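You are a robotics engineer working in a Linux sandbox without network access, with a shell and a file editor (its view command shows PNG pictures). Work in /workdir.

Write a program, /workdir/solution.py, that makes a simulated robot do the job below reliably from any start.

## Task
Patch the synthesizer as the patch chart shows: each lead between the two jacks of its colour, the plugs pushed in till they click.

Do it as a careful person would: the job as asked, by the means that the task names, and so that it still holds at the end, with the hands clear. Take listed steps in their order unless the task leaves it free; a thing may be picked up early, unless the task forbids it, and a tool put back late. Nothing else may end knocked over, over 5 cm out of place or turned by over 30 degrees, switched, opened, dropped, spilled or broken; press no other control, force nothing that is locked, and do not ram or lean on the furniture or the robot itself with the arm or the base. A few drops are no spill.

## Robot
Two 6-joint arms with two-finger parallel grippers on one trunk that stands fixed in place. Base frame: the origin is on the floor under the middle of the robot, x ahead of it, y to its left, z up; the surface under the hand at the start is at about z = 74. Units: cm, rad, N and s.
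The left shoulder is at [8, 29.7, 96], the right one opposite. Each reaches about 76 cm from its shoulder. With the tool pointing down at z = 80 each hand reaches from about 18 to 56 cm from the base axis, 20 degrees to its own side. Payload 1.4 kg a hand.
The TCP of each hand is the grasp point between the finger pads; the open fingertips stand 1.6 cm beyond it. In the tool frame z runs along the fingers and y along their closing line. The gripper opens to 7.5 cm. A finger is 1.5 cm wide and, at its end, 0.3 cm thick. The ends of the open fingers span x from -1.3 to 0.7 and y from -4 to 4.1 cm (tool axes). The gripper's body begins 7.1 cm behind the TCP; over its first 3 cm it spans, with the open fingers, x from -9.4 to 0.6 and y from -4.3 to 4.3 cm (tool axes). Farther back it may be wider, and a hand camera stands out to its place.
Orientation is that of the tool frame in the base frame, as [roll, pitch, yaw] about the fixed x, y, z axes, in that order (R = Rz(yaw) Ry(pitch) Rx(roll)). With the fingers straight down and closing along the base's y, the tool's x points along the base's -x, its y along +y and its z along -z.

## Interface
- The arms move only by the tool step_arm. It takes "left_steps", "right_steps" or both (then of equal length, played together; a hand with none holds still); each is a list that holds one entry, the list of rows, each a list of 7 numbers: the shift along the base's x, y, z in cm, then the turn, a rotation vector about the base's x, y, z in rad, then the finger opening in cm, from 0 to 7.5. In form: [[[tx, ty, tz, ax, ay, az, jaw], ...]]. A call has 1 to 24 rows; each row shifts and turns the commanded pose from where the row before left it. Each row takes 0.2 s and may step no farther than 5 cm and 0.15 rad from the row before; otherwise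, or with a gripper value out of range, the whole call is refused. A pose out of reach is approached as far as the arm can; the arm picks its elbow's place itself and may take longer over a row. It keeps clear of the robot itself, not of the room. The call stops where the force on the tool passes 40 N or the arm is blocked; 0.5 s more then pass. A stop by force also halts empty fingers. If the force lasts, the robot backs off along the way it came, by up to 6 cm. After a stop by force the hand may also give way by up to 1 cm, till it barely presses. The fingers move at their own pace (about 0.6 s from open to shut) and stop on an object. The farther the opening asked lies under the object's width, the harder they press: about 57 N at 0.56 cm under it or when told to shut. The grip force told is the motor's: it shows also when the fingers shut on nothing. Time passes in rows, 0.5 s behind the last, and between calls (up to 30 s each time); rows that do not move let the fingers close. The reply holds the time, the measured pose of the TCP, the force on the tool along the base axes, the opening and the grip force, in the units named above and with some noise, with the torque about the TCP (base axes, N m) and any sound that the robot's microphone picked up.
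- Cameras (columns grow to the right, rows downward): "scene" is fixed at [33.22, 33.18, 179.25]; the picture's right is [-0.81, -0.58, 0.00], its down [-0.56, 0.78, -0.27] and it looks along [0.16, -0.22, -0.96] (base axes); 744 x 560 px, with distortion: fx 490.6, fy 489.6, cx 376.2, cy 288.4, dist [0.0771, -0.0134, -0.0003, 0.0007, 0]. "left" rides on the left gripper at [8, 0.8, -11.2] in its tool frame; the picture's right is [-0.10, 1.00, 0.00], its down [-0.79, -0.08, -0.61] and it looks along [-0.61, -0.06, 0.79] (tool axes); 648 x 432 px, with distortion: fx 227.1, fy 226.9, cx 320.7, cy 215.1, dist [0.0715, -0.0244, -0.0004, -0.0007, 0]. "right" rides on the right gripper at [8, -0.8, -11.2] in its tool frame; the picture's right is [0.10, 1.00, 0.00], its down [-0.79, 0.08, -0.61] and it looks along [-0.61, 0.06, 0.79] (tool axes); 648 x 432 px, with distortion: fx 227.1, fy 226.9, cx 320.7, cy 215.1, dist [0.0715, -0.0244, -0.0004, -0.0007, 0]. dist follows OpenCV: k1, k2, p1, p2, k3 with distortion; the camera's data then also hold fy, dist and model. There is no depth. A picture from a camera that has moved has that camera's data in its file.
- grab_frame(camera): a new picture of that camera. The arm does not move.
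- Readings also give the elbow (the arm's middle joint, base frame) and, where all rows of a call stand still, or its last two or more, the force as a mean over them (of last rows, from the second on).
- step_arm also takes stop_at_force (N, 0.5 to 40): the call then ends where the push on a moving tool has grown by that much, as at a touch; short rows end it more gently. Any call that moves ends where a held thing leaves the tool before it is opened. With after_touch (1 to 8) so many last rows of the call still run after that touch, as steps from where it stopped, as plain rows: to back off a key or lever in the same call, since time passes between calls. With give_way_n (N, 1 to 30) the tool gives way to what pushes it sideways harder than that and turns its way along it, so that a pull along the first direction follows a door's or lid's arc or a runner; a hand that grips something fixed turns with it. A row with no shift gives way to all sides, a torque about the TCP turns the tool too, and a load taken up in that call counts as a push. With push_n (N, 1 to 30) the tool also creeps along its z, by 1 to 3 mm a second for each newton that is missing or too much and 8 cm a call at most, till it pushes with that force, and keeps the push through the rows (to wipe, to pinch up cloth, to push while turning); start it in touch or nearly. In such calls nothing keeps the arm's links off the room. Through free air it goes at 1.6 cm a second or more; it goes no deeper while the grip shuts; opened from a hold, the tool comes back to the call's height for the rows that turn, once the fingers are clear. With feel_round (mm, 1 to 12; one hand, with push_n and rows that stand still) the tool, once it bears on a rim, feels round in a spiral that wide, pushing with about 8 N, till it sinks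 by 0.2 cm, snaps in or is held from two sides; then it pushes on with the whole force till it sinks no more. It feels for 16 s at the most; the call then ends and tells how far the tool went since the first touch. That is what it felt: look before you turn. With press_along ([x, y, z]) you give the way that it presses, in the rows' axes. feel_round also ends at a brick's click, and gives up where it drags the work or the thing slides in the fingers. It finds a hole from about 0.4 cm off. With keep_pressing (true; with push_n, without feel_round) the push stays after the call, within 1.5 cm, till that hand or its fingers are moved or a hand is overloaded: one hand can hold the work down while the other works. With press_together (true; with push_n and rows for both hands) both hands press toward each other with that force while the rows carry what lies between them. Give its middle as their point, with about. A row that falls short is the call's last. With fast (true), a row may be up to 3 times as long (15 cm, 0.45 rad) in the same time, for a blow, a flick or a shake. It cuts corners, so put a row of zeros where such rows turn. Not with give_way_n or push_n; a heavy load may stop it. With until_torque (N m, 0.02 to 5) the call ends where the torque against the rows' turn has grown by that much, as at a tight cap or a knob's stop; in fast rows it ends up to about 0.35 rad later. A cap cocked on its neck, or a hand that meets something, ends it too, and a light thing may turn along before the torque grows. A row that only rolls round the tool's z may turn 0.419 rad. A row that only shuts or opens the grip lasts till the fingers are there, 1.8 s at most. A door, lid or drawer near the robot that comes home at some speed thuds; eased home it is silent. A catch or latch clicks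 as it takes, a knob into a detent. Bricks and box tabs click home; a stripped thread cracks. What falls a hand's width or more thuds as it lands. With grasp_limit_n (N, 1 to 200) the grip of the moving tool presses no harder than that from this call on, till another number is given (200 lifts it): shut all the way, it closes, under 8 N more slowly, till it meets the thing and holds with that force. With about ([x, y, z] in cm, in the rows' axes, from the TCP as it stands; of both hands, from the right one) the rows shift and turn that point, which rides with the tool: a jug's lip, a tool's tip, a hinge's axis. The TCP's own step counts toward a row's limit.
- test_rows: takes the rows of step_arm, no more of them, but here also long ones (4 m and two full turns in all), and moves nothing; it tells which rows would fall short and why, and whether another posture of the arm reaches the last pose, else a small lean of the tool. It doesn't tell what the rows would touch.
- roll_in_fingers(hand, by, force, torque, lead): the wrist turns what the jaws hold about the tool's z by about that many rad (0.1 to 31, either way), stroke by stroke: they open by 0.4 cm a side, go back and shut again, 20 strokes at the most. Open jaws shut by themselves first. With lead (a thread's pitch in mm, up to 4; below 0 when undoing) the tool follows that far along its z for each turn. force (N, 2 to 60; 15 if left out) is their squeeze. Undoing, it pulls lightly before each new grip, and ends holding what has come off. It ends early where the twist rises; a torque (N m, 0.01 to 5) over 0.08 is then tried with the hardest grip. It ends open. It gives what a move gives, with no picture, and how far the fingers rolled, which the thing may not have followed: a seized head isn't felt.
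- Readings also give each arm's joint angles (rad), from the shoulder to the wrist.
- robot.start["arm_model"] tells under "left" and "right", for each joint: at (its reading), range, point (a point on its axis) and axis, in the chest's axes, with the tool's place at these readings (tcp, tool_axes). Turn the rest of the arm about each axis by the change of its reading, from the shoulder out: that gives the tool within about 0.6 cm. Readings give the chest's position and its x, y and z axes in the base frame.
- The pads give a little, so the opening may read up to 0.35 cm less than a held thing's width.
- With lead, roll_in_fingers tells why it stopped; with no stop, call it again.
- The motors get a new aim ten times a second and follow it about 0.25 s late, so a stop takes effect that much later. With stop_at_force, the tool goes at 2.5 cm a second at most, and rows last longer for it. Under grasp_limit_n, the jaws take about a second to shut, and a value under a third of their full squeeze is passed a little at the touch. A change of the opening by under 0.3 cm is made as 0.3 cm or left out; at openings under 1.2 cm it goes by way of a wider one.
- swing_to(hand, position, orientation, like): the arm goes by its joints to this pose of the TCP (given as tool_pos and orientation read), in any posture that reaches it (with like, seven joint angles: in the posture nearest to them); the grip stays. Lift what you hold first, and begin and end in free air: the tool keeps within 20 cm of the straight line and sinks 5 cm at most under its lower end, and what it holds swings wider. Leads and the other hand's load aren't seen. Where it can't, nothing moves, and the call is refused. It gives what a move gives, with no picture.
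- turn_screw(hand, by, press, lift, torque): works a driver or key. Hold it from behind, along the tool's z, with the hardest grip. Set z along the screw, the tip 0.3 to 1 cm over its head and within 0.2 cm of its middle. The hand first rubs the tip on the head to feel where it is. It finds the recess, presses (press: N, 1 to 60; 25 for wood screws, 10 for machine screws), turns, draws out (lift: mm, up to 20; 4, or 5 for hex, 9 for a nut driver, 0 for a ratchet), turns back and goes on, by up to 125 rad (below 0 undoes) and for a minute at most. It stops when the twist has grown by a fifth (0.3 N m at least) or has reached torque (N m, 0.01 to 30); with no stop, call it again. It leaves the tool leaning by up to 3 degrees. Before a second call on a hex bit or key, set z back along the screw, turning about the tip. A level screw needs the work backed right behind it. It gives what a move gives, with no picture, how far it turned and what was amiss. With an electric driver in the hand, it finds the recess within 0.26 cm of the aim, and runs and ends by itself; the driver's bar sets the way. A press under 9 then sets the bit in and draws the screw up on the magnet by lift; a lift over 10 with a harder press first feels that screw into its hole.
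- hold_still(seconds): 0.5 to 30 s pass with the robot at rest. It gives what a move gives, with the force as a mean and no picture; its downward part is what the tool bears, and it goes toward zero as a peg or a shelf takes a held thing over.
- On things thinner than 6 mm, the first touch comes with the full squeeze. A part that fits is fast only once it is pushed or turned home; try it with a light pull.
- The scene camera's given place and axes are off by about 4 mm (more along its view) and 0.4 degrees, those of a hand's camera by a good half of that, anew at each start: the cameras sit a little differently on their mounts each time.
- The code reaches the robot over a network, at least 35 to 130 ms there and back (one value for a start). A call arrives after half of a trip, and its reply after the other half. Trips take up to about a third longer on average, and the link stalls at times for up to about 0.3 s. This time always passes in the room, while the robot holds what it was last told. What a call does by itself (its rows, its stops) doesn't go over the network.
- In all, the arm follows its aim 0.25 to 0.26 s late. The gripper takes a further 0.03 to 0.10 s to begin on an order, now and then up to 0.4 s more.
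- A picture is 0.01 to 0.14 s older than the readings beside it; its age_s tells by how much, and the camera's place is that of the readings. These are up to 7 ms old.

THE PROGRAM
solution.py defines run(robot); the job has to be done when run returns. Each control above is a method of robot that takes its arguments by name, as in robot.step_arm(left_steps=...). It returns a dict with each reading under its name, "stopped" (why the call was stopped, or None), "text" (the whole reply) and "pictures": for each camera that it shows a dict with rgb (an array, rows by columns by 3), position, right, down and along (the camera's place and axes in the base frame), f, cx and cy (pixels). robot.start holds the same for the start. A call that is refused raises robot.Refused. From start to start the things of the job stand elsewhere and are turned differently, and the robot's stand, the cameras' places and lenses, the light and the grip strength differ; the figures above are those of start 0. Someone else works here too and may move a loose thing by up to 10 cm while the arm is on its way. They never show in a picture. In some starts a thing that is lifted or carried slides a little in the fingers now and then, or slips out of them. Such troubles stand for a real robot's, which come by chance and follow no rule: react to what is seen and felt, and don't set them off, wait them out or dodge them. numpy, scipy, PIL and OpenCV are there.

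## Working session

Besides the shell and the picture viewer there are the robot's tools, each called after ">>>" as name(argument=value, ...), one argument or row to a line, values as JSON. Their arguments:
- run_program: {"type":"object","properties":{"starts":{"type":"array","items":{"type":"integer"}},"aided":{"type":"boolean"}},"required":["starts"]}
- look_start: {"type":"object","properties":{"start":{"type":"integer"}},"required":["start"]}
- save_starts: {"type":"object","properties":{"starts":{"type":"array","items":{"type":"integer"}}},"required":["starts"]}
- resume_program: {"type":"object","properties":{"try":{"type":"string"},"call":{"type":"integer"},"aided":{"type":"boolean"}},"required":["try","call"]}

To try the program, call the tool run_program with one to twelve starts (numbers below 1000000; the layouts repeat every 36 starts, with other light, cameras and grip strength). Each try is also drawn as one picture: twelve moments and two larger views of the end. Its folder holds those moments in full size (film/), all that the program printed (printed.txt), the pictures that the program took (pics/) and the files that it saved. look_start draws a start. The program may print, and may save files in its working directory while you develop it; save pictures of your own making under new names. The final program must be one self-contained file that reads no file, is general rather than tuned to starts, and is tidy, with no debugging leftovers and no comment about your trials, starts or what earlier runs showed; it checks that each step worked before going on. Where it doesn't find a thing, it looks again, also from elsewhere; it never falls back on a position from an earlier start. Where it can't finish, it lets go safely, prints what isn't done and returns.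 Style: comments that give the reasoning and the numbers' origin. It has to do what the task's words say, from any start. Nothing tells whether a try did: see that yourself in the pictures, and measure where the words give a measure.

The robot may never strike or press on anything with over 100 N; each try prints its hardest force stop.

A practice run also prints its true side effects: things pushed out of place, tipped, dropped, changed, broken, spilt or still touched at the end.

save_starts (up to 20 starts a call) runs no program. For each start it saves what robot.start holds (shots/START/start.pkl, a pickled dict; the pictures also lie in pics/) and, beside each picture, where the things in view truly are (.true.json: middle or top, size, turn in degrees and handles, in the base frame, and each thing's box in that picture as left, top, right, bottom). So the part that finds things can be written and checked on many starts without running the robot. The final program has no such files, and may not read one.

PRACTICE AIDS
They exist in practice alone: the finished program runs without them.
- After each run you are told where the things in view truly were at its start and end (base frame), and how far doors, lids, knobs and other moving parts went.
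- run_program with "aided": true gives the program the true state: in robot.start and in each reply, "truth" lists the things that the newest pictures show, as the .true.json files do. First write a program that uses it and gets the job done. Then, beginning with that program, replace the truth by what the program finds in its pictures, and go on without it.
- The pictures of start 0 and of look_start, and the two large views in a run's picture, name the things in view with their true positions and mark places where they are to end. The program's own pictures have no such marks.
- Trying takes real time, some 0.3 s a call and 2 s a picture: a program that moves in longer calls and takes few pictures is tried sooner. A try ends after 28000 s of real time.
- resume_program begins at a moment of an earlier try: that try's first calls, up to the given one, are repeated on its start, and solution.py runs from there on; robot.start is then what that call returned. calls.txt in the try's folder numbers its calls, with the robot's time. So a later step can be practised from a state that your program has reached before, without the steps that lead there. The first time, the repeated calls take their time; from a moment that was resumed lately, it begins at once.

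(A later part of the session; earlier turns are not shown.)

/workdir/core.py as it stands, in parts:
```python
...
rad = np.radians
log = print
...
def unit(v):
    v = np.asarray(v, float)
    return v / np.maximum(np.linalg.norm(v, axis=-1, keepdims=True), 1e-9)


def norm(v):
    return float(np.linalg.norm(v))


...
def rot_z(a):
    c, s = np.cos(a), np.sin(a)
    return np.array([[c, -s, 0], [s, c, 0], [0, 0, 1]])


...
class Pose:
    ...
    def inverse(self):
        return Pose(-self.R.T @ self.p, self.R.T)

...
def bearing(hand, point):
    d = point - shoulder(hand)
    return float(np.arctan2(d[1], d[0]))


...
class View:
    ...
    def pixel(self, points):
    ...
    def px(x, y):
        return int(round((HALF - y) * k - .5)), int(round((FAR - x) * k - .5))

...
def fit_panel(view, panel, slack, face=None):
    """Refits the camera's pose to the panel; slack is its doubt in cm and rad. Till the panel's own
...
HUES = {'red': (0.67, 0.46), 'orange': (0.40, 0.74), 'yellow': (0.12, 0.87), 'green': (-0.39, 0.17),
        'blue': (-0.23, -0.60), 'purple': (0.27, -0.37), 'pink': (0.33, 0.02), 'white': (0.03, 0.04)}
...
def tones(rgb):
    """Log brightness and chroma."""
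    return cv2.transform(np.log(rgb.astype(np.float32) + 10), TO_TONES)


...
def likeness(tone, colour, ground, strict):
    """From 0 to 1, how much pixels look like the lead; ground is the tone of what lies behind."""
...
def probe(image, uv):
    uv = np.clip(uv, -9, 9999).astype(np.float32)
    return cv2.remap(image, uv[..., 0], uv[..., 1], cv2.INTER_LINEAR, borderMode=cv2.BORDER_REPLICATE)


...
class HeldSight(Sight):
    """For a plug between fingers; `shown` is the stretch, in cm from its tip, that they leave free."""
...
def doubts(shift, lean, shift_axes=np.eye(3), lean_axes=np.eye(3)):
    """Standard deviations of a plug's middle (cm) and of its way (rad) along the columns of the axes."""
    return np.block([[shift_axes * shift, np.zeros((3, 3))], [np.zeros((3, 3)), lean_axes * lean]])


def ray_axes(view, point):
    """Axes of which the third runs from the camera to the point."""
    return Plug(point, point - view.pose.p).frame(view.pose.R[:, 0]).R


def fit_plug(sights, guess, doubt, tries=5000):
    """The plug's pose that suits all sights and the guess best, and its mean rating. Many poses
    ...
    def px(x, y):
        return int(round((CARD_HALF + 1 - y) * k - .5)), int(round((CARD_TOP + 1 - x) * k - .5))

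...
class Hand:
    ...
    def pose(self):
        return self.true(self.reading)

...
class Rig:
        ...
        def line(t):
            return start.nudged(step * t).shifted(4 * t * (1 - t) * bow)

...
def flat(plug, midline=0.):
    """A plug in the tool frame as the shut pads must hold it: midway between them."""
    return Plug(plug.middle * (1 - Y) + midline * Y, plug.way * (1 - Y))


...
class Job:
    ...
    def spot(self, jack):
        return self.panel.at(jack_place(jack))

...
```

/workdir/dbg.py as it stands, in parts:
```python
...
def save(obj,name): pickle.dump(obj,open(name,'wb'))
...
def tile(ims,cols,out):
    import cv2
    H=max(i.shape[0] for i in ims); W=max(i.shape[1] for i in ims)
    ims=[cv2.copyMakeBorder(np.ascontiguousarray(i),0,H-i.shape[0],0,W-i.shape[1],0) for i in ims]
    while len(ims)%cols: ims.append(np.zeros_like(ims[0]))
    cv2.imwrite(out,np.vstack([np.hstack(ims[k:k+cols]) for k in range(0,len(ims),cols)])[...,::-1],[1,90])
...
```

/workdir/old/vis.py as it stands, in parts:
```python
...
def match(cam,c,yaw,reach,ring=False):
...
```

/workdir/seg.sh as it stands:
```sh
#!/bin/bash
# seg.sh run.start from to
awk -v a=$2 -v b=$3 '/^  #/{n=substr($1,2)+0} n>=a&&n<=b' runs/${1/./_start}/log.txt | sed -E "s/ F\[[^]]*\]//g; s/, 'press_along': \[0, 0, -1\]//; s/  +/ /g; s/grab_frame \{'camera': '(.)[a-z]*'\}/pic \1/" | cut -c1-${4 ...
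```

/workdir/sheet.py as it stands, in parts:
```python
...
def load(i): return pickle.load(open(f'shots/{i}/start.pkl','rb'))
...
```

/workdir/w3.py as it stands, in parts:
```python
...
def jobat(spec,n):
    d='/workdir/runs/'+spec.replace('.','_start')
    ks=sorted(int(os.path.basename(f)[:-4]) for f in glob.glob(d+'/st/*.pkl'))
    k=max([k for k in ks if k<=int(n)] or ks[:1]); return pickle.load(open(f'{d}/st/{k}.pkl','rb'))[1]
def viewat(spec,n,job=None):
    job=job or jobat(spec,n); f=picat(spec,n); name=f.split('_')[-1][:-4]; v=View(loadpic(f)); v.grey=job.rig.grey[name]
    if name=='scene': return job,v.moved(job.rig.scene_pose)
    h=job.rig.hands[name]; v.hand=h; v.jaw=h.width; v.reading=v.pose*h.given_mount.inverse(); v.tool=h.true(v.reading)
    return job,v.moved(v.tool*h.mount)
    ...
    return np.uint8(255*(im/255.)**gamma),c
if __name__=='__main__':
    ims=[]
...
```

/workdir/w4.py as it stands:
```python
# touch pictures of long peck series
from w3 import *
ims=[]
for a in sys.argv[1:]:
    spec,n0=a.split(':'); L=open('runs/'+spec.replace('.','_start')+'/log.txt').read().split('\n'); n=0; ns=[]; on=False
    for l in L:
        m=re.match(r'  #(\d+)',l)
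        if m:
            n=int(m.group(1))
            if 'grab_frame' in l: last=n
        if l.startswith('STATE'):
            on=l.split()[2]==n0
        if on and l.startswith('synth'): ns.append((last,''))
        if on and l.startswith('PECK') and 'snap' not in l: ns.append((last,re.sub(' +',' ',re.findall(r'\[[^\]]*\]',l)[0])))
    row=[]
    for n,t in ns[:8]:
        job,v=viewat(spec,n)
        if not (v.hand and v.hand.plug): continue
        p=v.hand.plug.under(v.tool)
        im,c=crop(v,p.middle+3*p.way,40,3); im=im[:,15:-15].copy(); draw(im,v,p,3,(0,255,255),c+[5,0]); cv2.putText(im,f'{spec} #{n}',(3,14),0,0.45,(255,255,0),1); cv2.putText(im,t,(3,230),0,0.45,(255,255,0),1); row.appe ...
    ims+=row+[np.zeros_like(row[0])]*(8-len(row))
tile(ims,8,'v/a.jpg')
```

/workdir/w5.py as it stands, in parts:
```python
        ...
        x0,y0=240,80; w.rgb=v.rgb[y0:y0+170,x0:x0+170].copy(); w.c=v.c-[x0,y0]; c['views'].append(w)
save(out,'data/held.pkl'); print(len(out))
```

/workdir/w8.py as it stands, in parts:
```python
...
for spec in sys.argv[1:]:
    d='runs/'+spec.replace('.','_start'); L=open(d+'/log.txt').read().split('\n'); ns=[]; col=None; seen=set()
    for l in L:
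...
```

View /workdir/v/a.jpg

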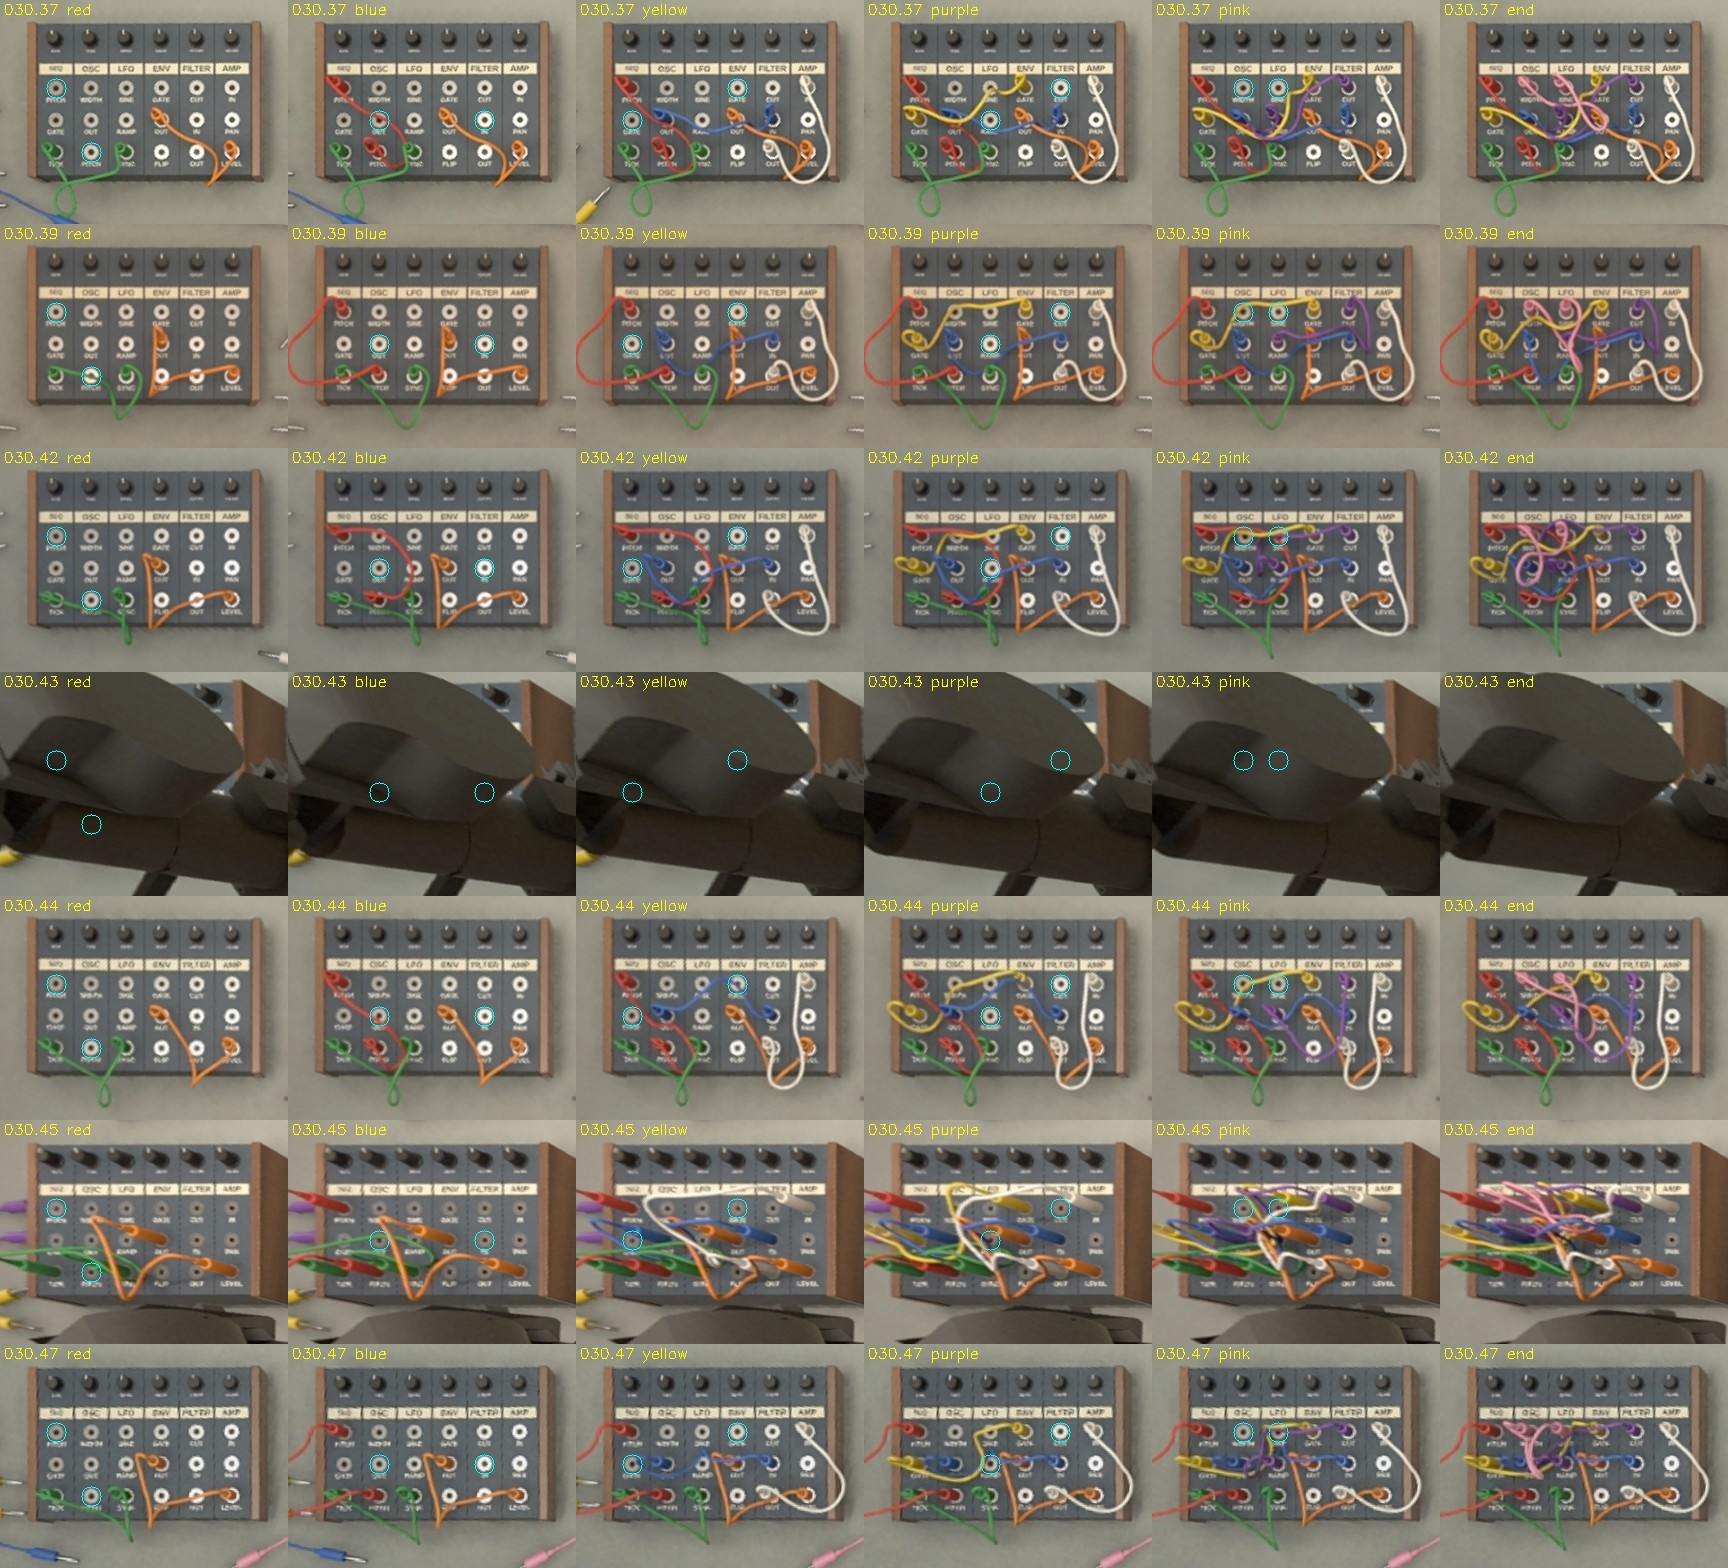

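```bash
cd /workdir && python3 w4.py 030.46:468 030.46:503 030.48:847 030.47:587 030.43:538 030.42:490 030.42:816 && ./seg.sh 030.46 476 560 140 | grep -v -E "pic|drift|^ #[0-9]+ [0-9.]+ [lr]:\[[^]]*\] w[0-9.]+ $" | head -60
```

```text
 #476 764.9 l:[42.35, -4.56, 84.77] w1.24 {'push_n': 10} 
push 10 0.78
PECK (0, 0) [-0.09 0.13 -0.11] last error [-0.04 0.13 -1.54]
slide 0.82 [0.01 0.01 0.01]
 #483 771.0 l:[42.32, -5.02, 83.7] w1.24 {'push_n': 10} 
push 10 1.85
 #484 773.1 l:[42.27, -5.03, 83.08] w1.24 {'push_n': 20} 
push 20 2.47
 #485 775.1 l:[42.25, -5.02, 82.86] w1.24 {'push_n': 27} 
push 27 2.69
PECK (0, 0) [ 0.04 -0.13 -1.6 ] last error [ 0.05 0.25 -1.67]
 #487 776.8 l:[42.31, -5.09, 83.39] w1.24 {'push_n': 1} 
 #493 785.2 l:[42.58, -5.18, 83.42] w1.23 {'push_n': 27} 
pushed again 
 #494 786.6 l:[42.61, -5.22, 84.04] w1.23 {'push_n': 1} 
 #500 794.7 l:[42.59, -5.2, 83.57] w1.25 {'push_n': 27} 
pushed again 
blue lead: the plug does not click into OSC OUT
 #501 796.4 l:[42.59, -5.2, 83.58] w1.25 r:[34.63, -34.6, 107.42] w3.04 {'seconds': 1.0} 
STATE blue 503 [('left', 'barrel'), ('right', None)] t 799.5 real 2765
 #504 801.8 l:[41.44, -4.9, 103.54] w1.25 r:[34.63, -34.6, 107.42] w3.04 
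inspected 1.1 [3.9 0.08 4.74] [ 3.95 -0.06 5.2 ] [ 0.65 -0.02 0.76] [0.6 0. 0.8]
 #509 809.4 l:[42.22, -5.64, 95.71] w1.25 r:[34.58, -34.45, 107.14] w3.04 
synth [27, 27] 0.15
slide 1.03 [-0.01 -0.02 -0. ]
 #516 816.2 l:[42.9, -5.08, 86.06] w1.25 {'push_n': 10} 
push 10 0.68
PECK (0, 0) [0.47 0.13 0.01] last error [-0.03 0.22 -1.55]
slide 1.09 [-0.01 0.04 -0. ]
 #523 822.4 l:[42.66, -5.34, 86.0] w1.25 {'push_n': 10} 
push 10 0.77
PECK (0, 0) [ 0.59 -0.15 -0.07] last error [-0.16 0.09 -1.82]
slide 1.04 [ 0.16 -0.06 0.09]
 #530 828.5 l:[42.71, -4.86, 85.76] w1.25 {'push_n': 10} 
push 10 1.1
PECK (-0.2, 0) [ 0.11 0.14 -0.43] last error [-0.06 0.11 -1.79]
slide 1.09 [ 0.11 -0.01 0.06]
 #537 834.7 l:[42.99, -5.63, 85.4] w1.25 {'push_n': 10} 
push 10 1.21
PECK (0.2, 0) [ 0.13 -0.16 -0.5 ] last error [-0.16 0.21 -1.62]
slide 1.05 [ 0.11 -0.11 0.05]
 #544 840.8 l:[43.87, -5.68, 84.83] w1.25 {'push_n': 10} 
push 10 1.48
 #545 842.9 l:[44.58, -6.39, 81.83] w1.25 {'push_n': 20} 
push 20 4.53
blue lead: the plug gives way in the fingers
 #546 844.5 l:[44.59, -6.39, 81.83] w1.25 r:[34.58, -34.46, 107.13] w3.04 {'seconds': 1.0} 
STATE blue 548 [('left', 'barrel'), ('right', None)] t 847.6 real 3013
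 #549 849.6 l:[41.03, -4.83, 101.95] w1.25 r:[34.58, -34.46, 107.12] w3.04 
inspected 0.88 [ 3.53 -0.28 2.34] [ 4.66 -0.11 3.22] [ 0.69 -0.04 0.72] [ 0.65 -0. 0.76]
 #554 857.0 l:[43.76, -6.1, 94.51] w1.25 r:[34.59, -34.35, 107.29] w3.04 
synth [22, 22] 0.08
slide 0.71 [ 0.33 -0.09 0.23]
```

View /workdir/v/a.jpg

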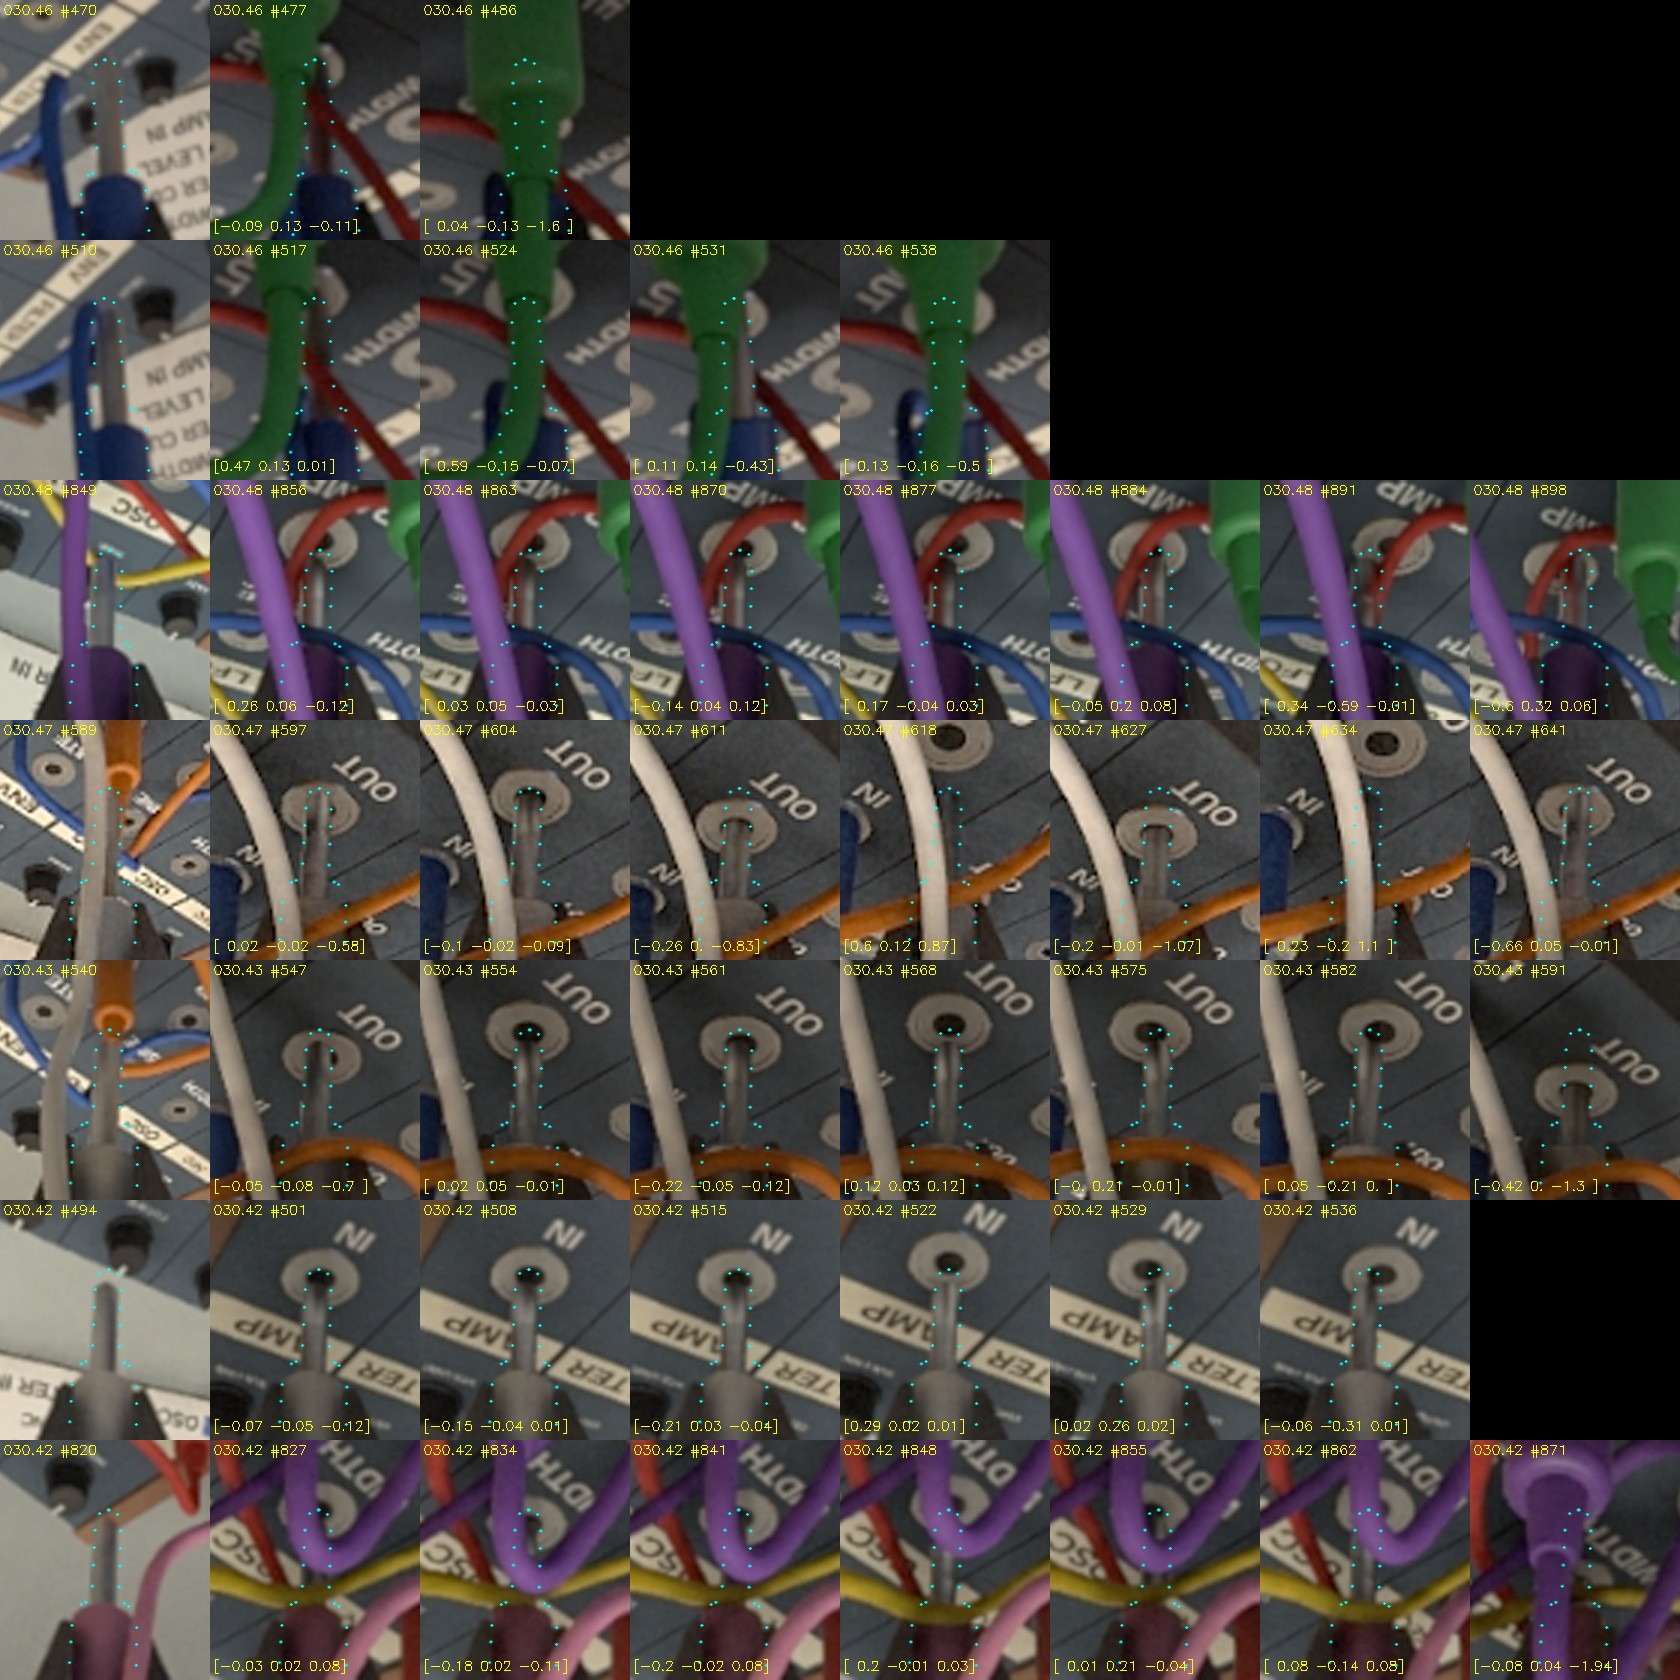

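```bash
cd /workdir && cp -r src old/src_ctx7 && cat > w9.py <<'E'
from dbg import *
from core import *
def pin_evidence(view, colour, plug, shifts):
    """for the pin's end and the barrel's front, shifted along the picture of the axis"""
    tone = tones(cv2.GaussianBlur(view.rgb, (0, 0), 0.5)) - np.float32([0, *view.grey])
    out=[]
    for s in (0.3,3.):
        c=plug.tip-s*plug.way; ray=unit(c-view.pose.p); aside=unit(np.cross(plug.way,ray)); ahead=np.cross(ray,aside)
        def at(a,b): return probe(tone,view.pixel(c+(shifts[:,None]+np.asarray(b))[...,None]*ahead+np.asarray(a)[None,:,None]*aside))
        def contrast(p,q,full): return np.minimum(np.linalg.norm((p-q)*[1,1.5,1.5],axis=-1)/full,1)
        if s<1:
            a=rad(np.arange(-60,61,20))
            end=contrast(at(0.2*np.sin(a),0.2*np.cos(a)),at(0.41*np.sin(a),0.41*np.cos(a)),0.5)
            k=np.array([-1,1,-1,1]); b=np.array([0,0,0.3,0.3])
            side=contrast(at(0.2*k,-b),at(0.41*k,-b),0.5)-contrast(at(0.2*k,b+0.4),at(0.41*k,b+0.4),0.5)
            out.append(np.sqrt(end).mean(1)*end.min(1)**0.0*0.5+end.mean(1)*0.5+0.4*side.mean(1))
        else:
            a=np.array([-0.55,-0.45,-0.2,0,0.2,0.45,0.55]); b=np.sqrt(0.49-a*a)*abs(ray@plug.way)
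            inner,outer=at(a,b-0.1),at(a,b+0.1)
            if colour=='white':
                pale=likeness(inner,colour,np.median(at(a,b-0.7)[len(shifts)//2,:,0])-0.45,False)
                out.append((np.sqrt(contrast(inner,outer,0.4))*pale).mean(1))
            else:
                hue=np.float32(HUES[colour]); hue=hue/(hue@hue)
                out.append((np.clip((inner-outer)[...,1:]@hue/0.8,0,1)*likeness(at(a,b-0.25),colour,0,False)).mean(1))
    return out
def fit(c,views):
    p=c['plug']; shifts=np.arange(-1,1.001,0.025)
    ev=np.array([pin_evidence(v,c['colour'],p,shifts) for v in views])
    T,B=ev[:,0].mean(0),ev[:,1].mean(0)
    S=T[:,None]+B[None]-0.02*(shifts[None]/0.3)**2-0.02*((shifts[:,None]-shifts[None])/0.12)**2
    i,j=np.unravel_index(S.argmax(),S.shape); return shifts[i],shifts[j],T[i],B[j],T,B,shifts
def centred(c,views):
    g=c['plug']; p,r=fit_plug([HeldSight(v,c['colour'],g.middle,(0,4.2)) for v in views],g,doubts([0.3,0.15,0],[0,0,0],ray_axes(views[0],g.middle)),500); return p.middle[1],r
if __name__=='__main__':
  D=pickle.load(open('data/held.pkl','rb')); D=[c for c in D if not c['retry']]
  if not os.path.exists('data/mid.pkl'):
    M={}
    for c in D:
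        if c['first']: M.setdefault((c['spec'],c['hand']),[]).append(centred(c,c['views'][:2])[0])
    save(M,'data/mid.pkl')
    for k,v in M.items(): print(k,np.array(v))
  M=pickle.load(open('data/mid.pkl','rb'))
  a,b=int(sys.argv[1]),int(sys.argv[2]); ims=[]
  for i,c in list(enumerate(D))[a:b]:
    p=c['plug']=flat(c['plug'],np.median(M[c['spec'],c['hand']])); views=c['views'][:3]; ta,tb,st,sb,T,B,shifts=fit(c,views); row=[]
    for v in views[:2]:
        u=v.pixel(p.tip).round().astype(int)-[9,12]; im=cv2.resize(v.rgb[u[1]:u[1]+54,u[0]:u[0]+19],None,fx=4,fy=4,interpolation=cv2.INTER_CUBIC); im=np.uint8(255*(im/255.)**0.7)
        ys=[]
        for s,t,r in ((0.3,ta,0.3),(3.,tb,0.5)):
            cc=p.tip-s*p.way; ray=unit(cc-v.pose.p); aside=unit(np.cross(p.way,ray)); ahead=np.cross(ray,aside); r=r if s<1 else 0.7*abs(ray@p.way)
            q=(v.pixel(cc+(t+r)*ahead)-u+.5)*4-.5; y=int(q[1]); x=int(q[0]); cv2.line(im,(x-24,y),(x-15,y),(0,255,255),1); cv2.line(im,(x+15,y),(x+24,y),(0,255,255),1)
            ys.append((v.pixel(cc+(shifts[:,None]+r)*ahead)[:,1]-u[1]+.5)*4)
        row.append(im)
    g=np.zeros((216,66,3),np.uint8)
    for y,E in zip(ys,(T,B)): cv2.polylines(g,[np.int32(np.c_[E*55+5,y])],False,(255,255,255),1)
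    im=np.hstack(row+[g]); im=np.vstack([np.zeros((16,im.shape[1],3),np.uint8),im])
    cv2.putText(im,f"{i} n{len(c['pecks'])} {ta:.2f} {tb:.2f} / {st:.2f} {sb:.2f}",(3,12),0,0.42,(255,255,0),1); ims.append(im)
  tile(ims,8,'v/a.jpg')
E
python3 w9.py 24 72
```

```text
('030.37', 'right') [0.03 0.01 0.   0.05 0.01 0.01 0.01 0.01]
('030.38', 'right') [0.14 0.11 0.19]
('030.38', 'left') [-0.23 -0.24 -0.2  -0.23]
('030.39', 'right') [0.15 0.18 0.14 0.13]
('030.39', 'left') [0.03 0.04 0.03 0.03]
('030.40', 'right') [0.1  0.1  0.1  0.14]
('030.40', 'left') [-0.05 -0.04 -0.09]
('030.42', 'right') [-0.02 -0.04  0.02 -0.02]
('030.42', 'left') [0.14 0.09 0.12 0.11]
('030.43', 'right') [0.09 0.08 0.12 0.07]
('030.43', 'left') [0.11 0.13 0.06 0.1 ]
('030.44', 'right') [0.18 0.23 0.2  0.2  0.2  0.2  0.17]
('030.44', 'left') [0.02]
('030.45', 'right') [0.1  0.04]
('030.45', 'left') [0.01 0.   0.02 0.02 0.01 0.03]
('030.46', 'right') [0.15 0.13 0.12]
('030.46', 'left') [0.02]
('030.47', 'right') [0.08 0.15]
('030.47', 'left') [-0.19 -0.21 -0.2  -0.19 -0.19 -0.2 ]
('030.48', 'right') [0.13 0.2  0.16 0.16 0.15 0.1  0.13 0.2  0.11]
```

View /workdir/v/a.jpg

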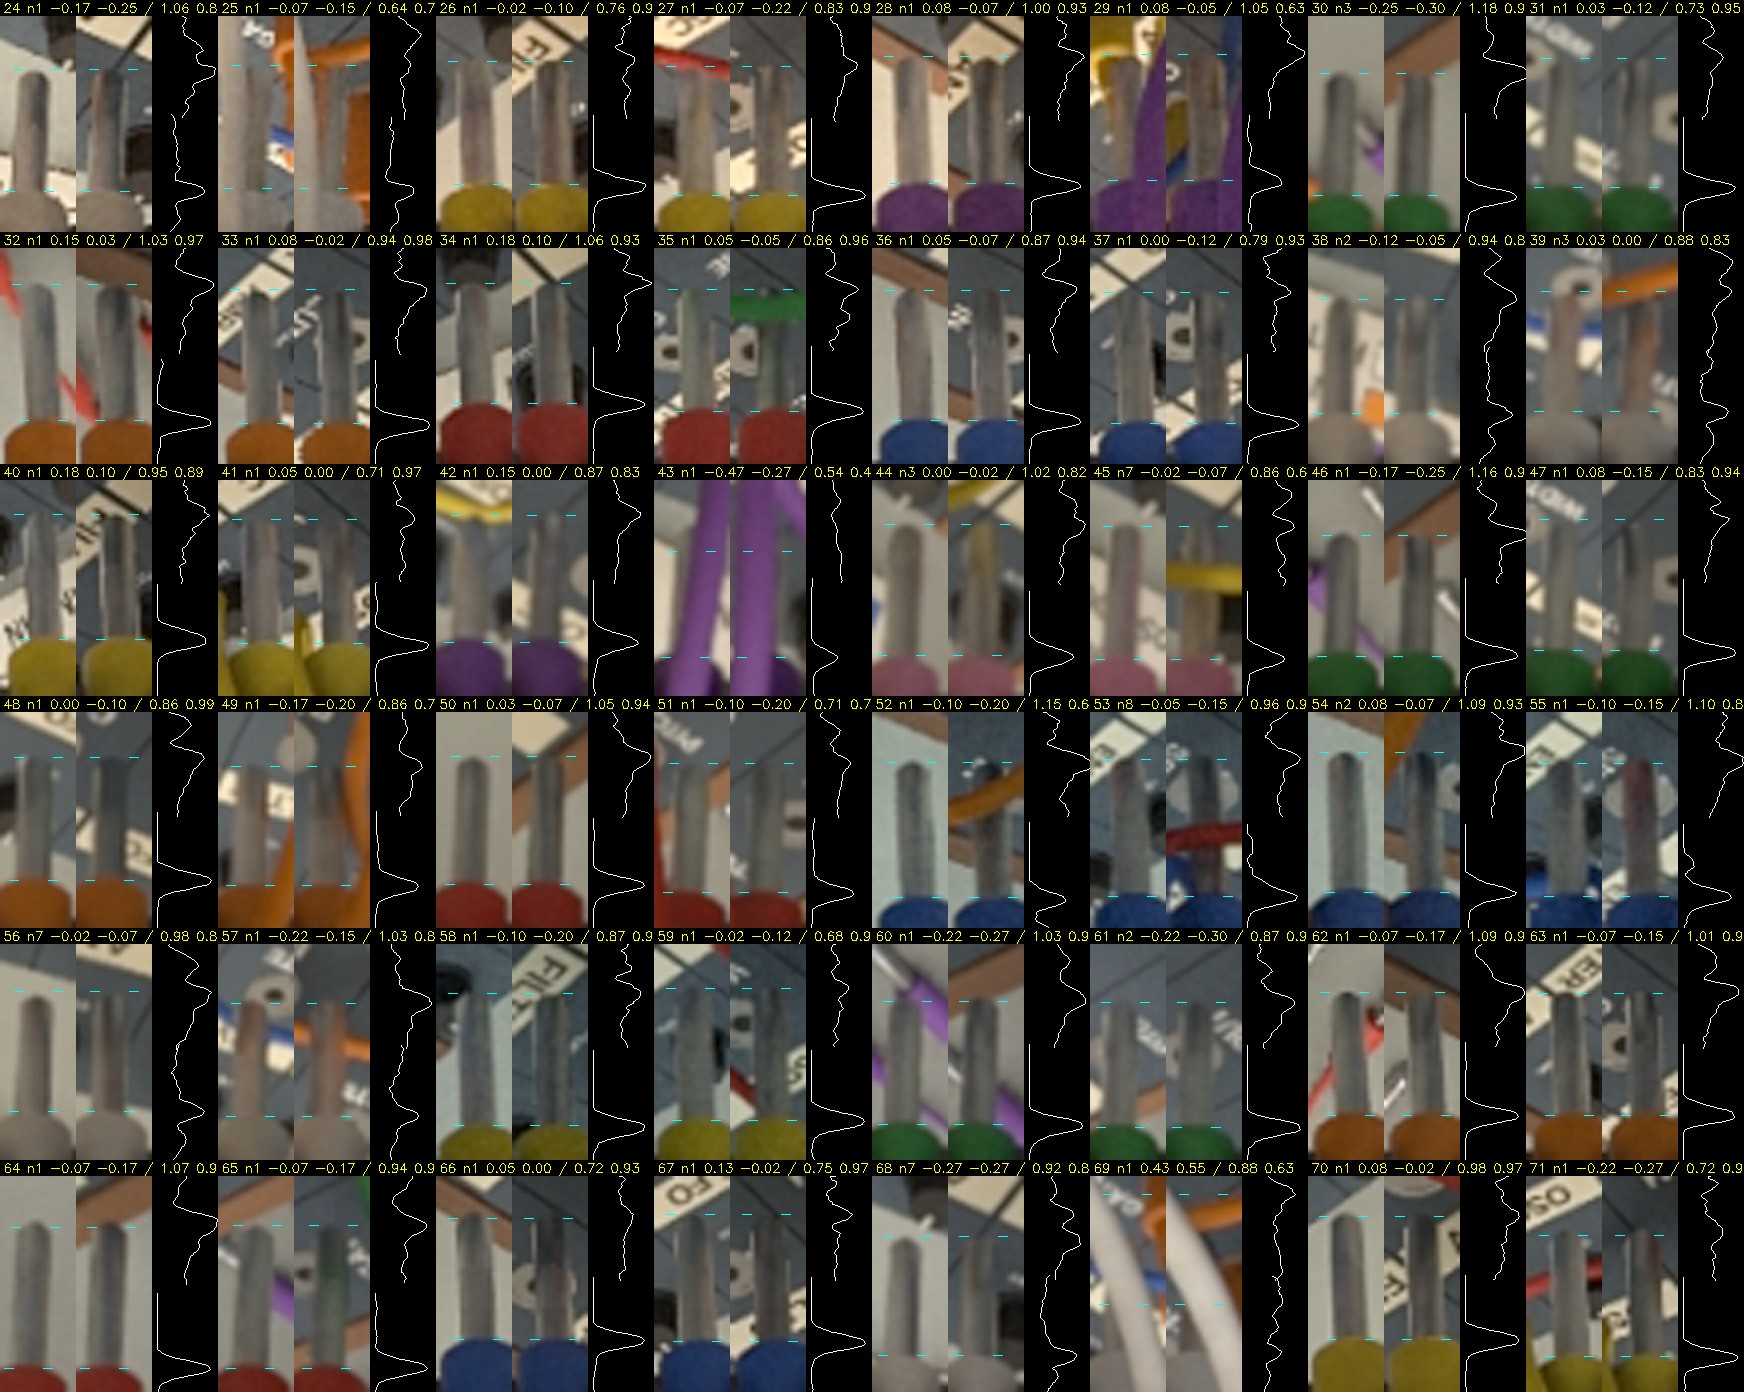

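```bash
cd /workdir && cat > w10.py <<'E'
from w3 import *
from w9 import pin_evidence,fit
D=pickle.load(open('data/held.pkl','rb')); M=pickle.load(open('data/mid.pkl','rb')); R=[]
for c in D:
    if c['retry']: continue
    spec=c['spec']; job=jobat(spec,c['n']); h=job.rig.hands[c['hand']]
    L={}; depth={}
    for l in open('runs/'+spec.replace('.','_start')+'/log.txt'):
        m=re.match(r'  #(\d+) [\d.]+ [lr]:\[([^\]]*)\]',l)
        if m: n=int(m.group(1)); L[n]=(np.array(eval(m.group(2))),'push_n' in l)
        if l.startswith('push 10'): depth[n]=float(l.split()[2])
    p=c['plug']=flat(c['plug'],np.median(M[spec,c['hand']])); ta,tb,st,sb,*_=fit(c,c['views'][:3])
    if sb<0.6 or c['colour']=='white' and abs(ta-tb)>0.2: continue
    cam=h.mount.p; ray=unit(p.tip-cam); ahead=np.cross(ray,unit(np.cross(p.way,ray))); tip=p.tip+ahead*(ta+tb+0.09)/2
    jack=min(job.patch[c['colour']],key=lambda j:norm((job.spot(j)-c['views'][2].tool_true.at(tip))[:2])); spot=job.spot(jack); out=rot_z(bearing(h.name,spot))
    known=False
    for k,(n,snap,_) in enumerate(c['pecks'][:5]):
        push=max(m for m in depth if m<=n); hov=max(m for m in c['pics'] if m<push)
        def seen(m):
            v=viewat(spec,m,job)[1]; s=fit_panel(v,job.panel,(0.5,0.02),job.face)
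            return (s[0].pose*v.pose.inverse())*v.tool if s else None
        T=seen(hov)
        if T is None: break
        start=T.at(tip)+L[push-1][0]-L[hov-1][0]; land=(start-spot)@out; went=depth[push]>1.4; touch=None
        if not went:
            T2=seen(n)
            if T2 is None: break
            t=T2.at(tip); r=t-T2.at(cam); t2=t+r*(spot[2]-t[2])/r[2]; touch=(t2-spot)@out; d=(t2-t)@T2.R
            land=land+(T.R@d)@out; tip=tip+d
        R.append((spec,c['hand'],c['n'],k,went,land,touch,None if went else d@ray,c['first']))
        if went: break
save(R,'data/land.pkl')
E
time python3 w10.py; cat > w11.py <<'E'
from dbg import *
import cv2
R=pickle.load(open('data/land.pkl','rb')); ims=[]
for sel in (lambda r:r[3]>0 or not r[4], lambda r:r[3]==0 and r[4], 'touch'):
    im=np.full((560,560,3),255,np.uint8); px=lambda p:(int(280-p[1]*350),int(280-p[0]*350))
    for r in (0.1,0.2,0.3,0.5): cv2.circle(im,px((0,0)),int(r*350),(190,190,190),1)
    for r in R:
        if sel=='touch':
            if not r[4]: cv2.circle(im,px(r[6]),4,(255,0,0),-1 if r[1]=='right' else 1)
        elif sel(r): cv2.circle(im,px(r[5]),4,(0,160,0) if r[4] else (255,0,0),-1 if r[1]=='right' else 1)
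    ims.append(im)
tile(ims,3,'v/a.jpg')
print('yield',np.mean([r[6]-r[5] for r in R if not r[4]],0),np.std([r[6]-r[5] for r in R if not r[4]],0))
for k in sorted({r[:2] for r in R}): print(k,np.array([r[7] for r in R if r[:2]==k and r[3]==0 and not r[4]]),np.array([r[7] for r in R if r[:2]==k and r[3]>0 and not r[4]]))
E
python3 w11.py
```

```text
yield [ 0.02 -0.01 -0.48] [0.07 0.06 0.2 ]
('030.37', 'right') [ 0.49  0.43  0.19  0.53 -0.12  0.19  0.2   0.31  0.24  0.23  0.39  0.01] [-0.07  0.2  -0.02 -0.16 -0.04  0.16]
('030.38', 'left') [] []
('030.38', 'right') [0.12 0.04] [ 0.12 -0.04]
('030.39', 'left') [] []
('030.39', 'right') [ 0.31  0.35 -0.1   0.08] [-0.14 -0.19  0.16]
('030.40', 'left') [-0.11 -0.47] [ 0.07 -0.01  0.   -0.02]
('030.40', 'right') [0.1] [-0.03  0.03  0.14 -0.02]
('030.42', 'left') [] []
('030.42', 'right') [ 0.16  0.06  0.24 -0.11] [ 0.02 -0.06  0.02  0.03 -0.26  0.15  0.09 -0.08  0.09]
('030.43', 'left') [-0.17] []
('030.43', 'right') [0.44] []
('030.44', 'left') [] []
('030.44', 'right') [-0.09 -0.05  0.22  0.63  0.16] []
('030.45', 'left') [0.04] []
('030.45', 'right') [] []
('030.46', 'left') [-0.23] []
('030.46', 'right') [0.04 0.28] [0.17]
('030.47', 'left') [-0.27 -0.37] [-0.01  0.04]
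('030.47', 'right') [-0.2   0.07 -0.6 ] [-0.04  0.16  0.05 -0.22 -0.05 -0.14 -1.23  1.35]
('030.48', 'right') [ 0.56  0.04  0.29  0.38  0.08  0.53  0.23  0.48  0.06  0.66 -0.1   0.53  0.58] [ 0.1  -0.07  0.05 -0.   -0.03  0.04  0.05 -0.31 -0.09 -0.15  0.3  -0.21]
real	0m47.339s
user	0m41.148s
sys	0m4.344s
```

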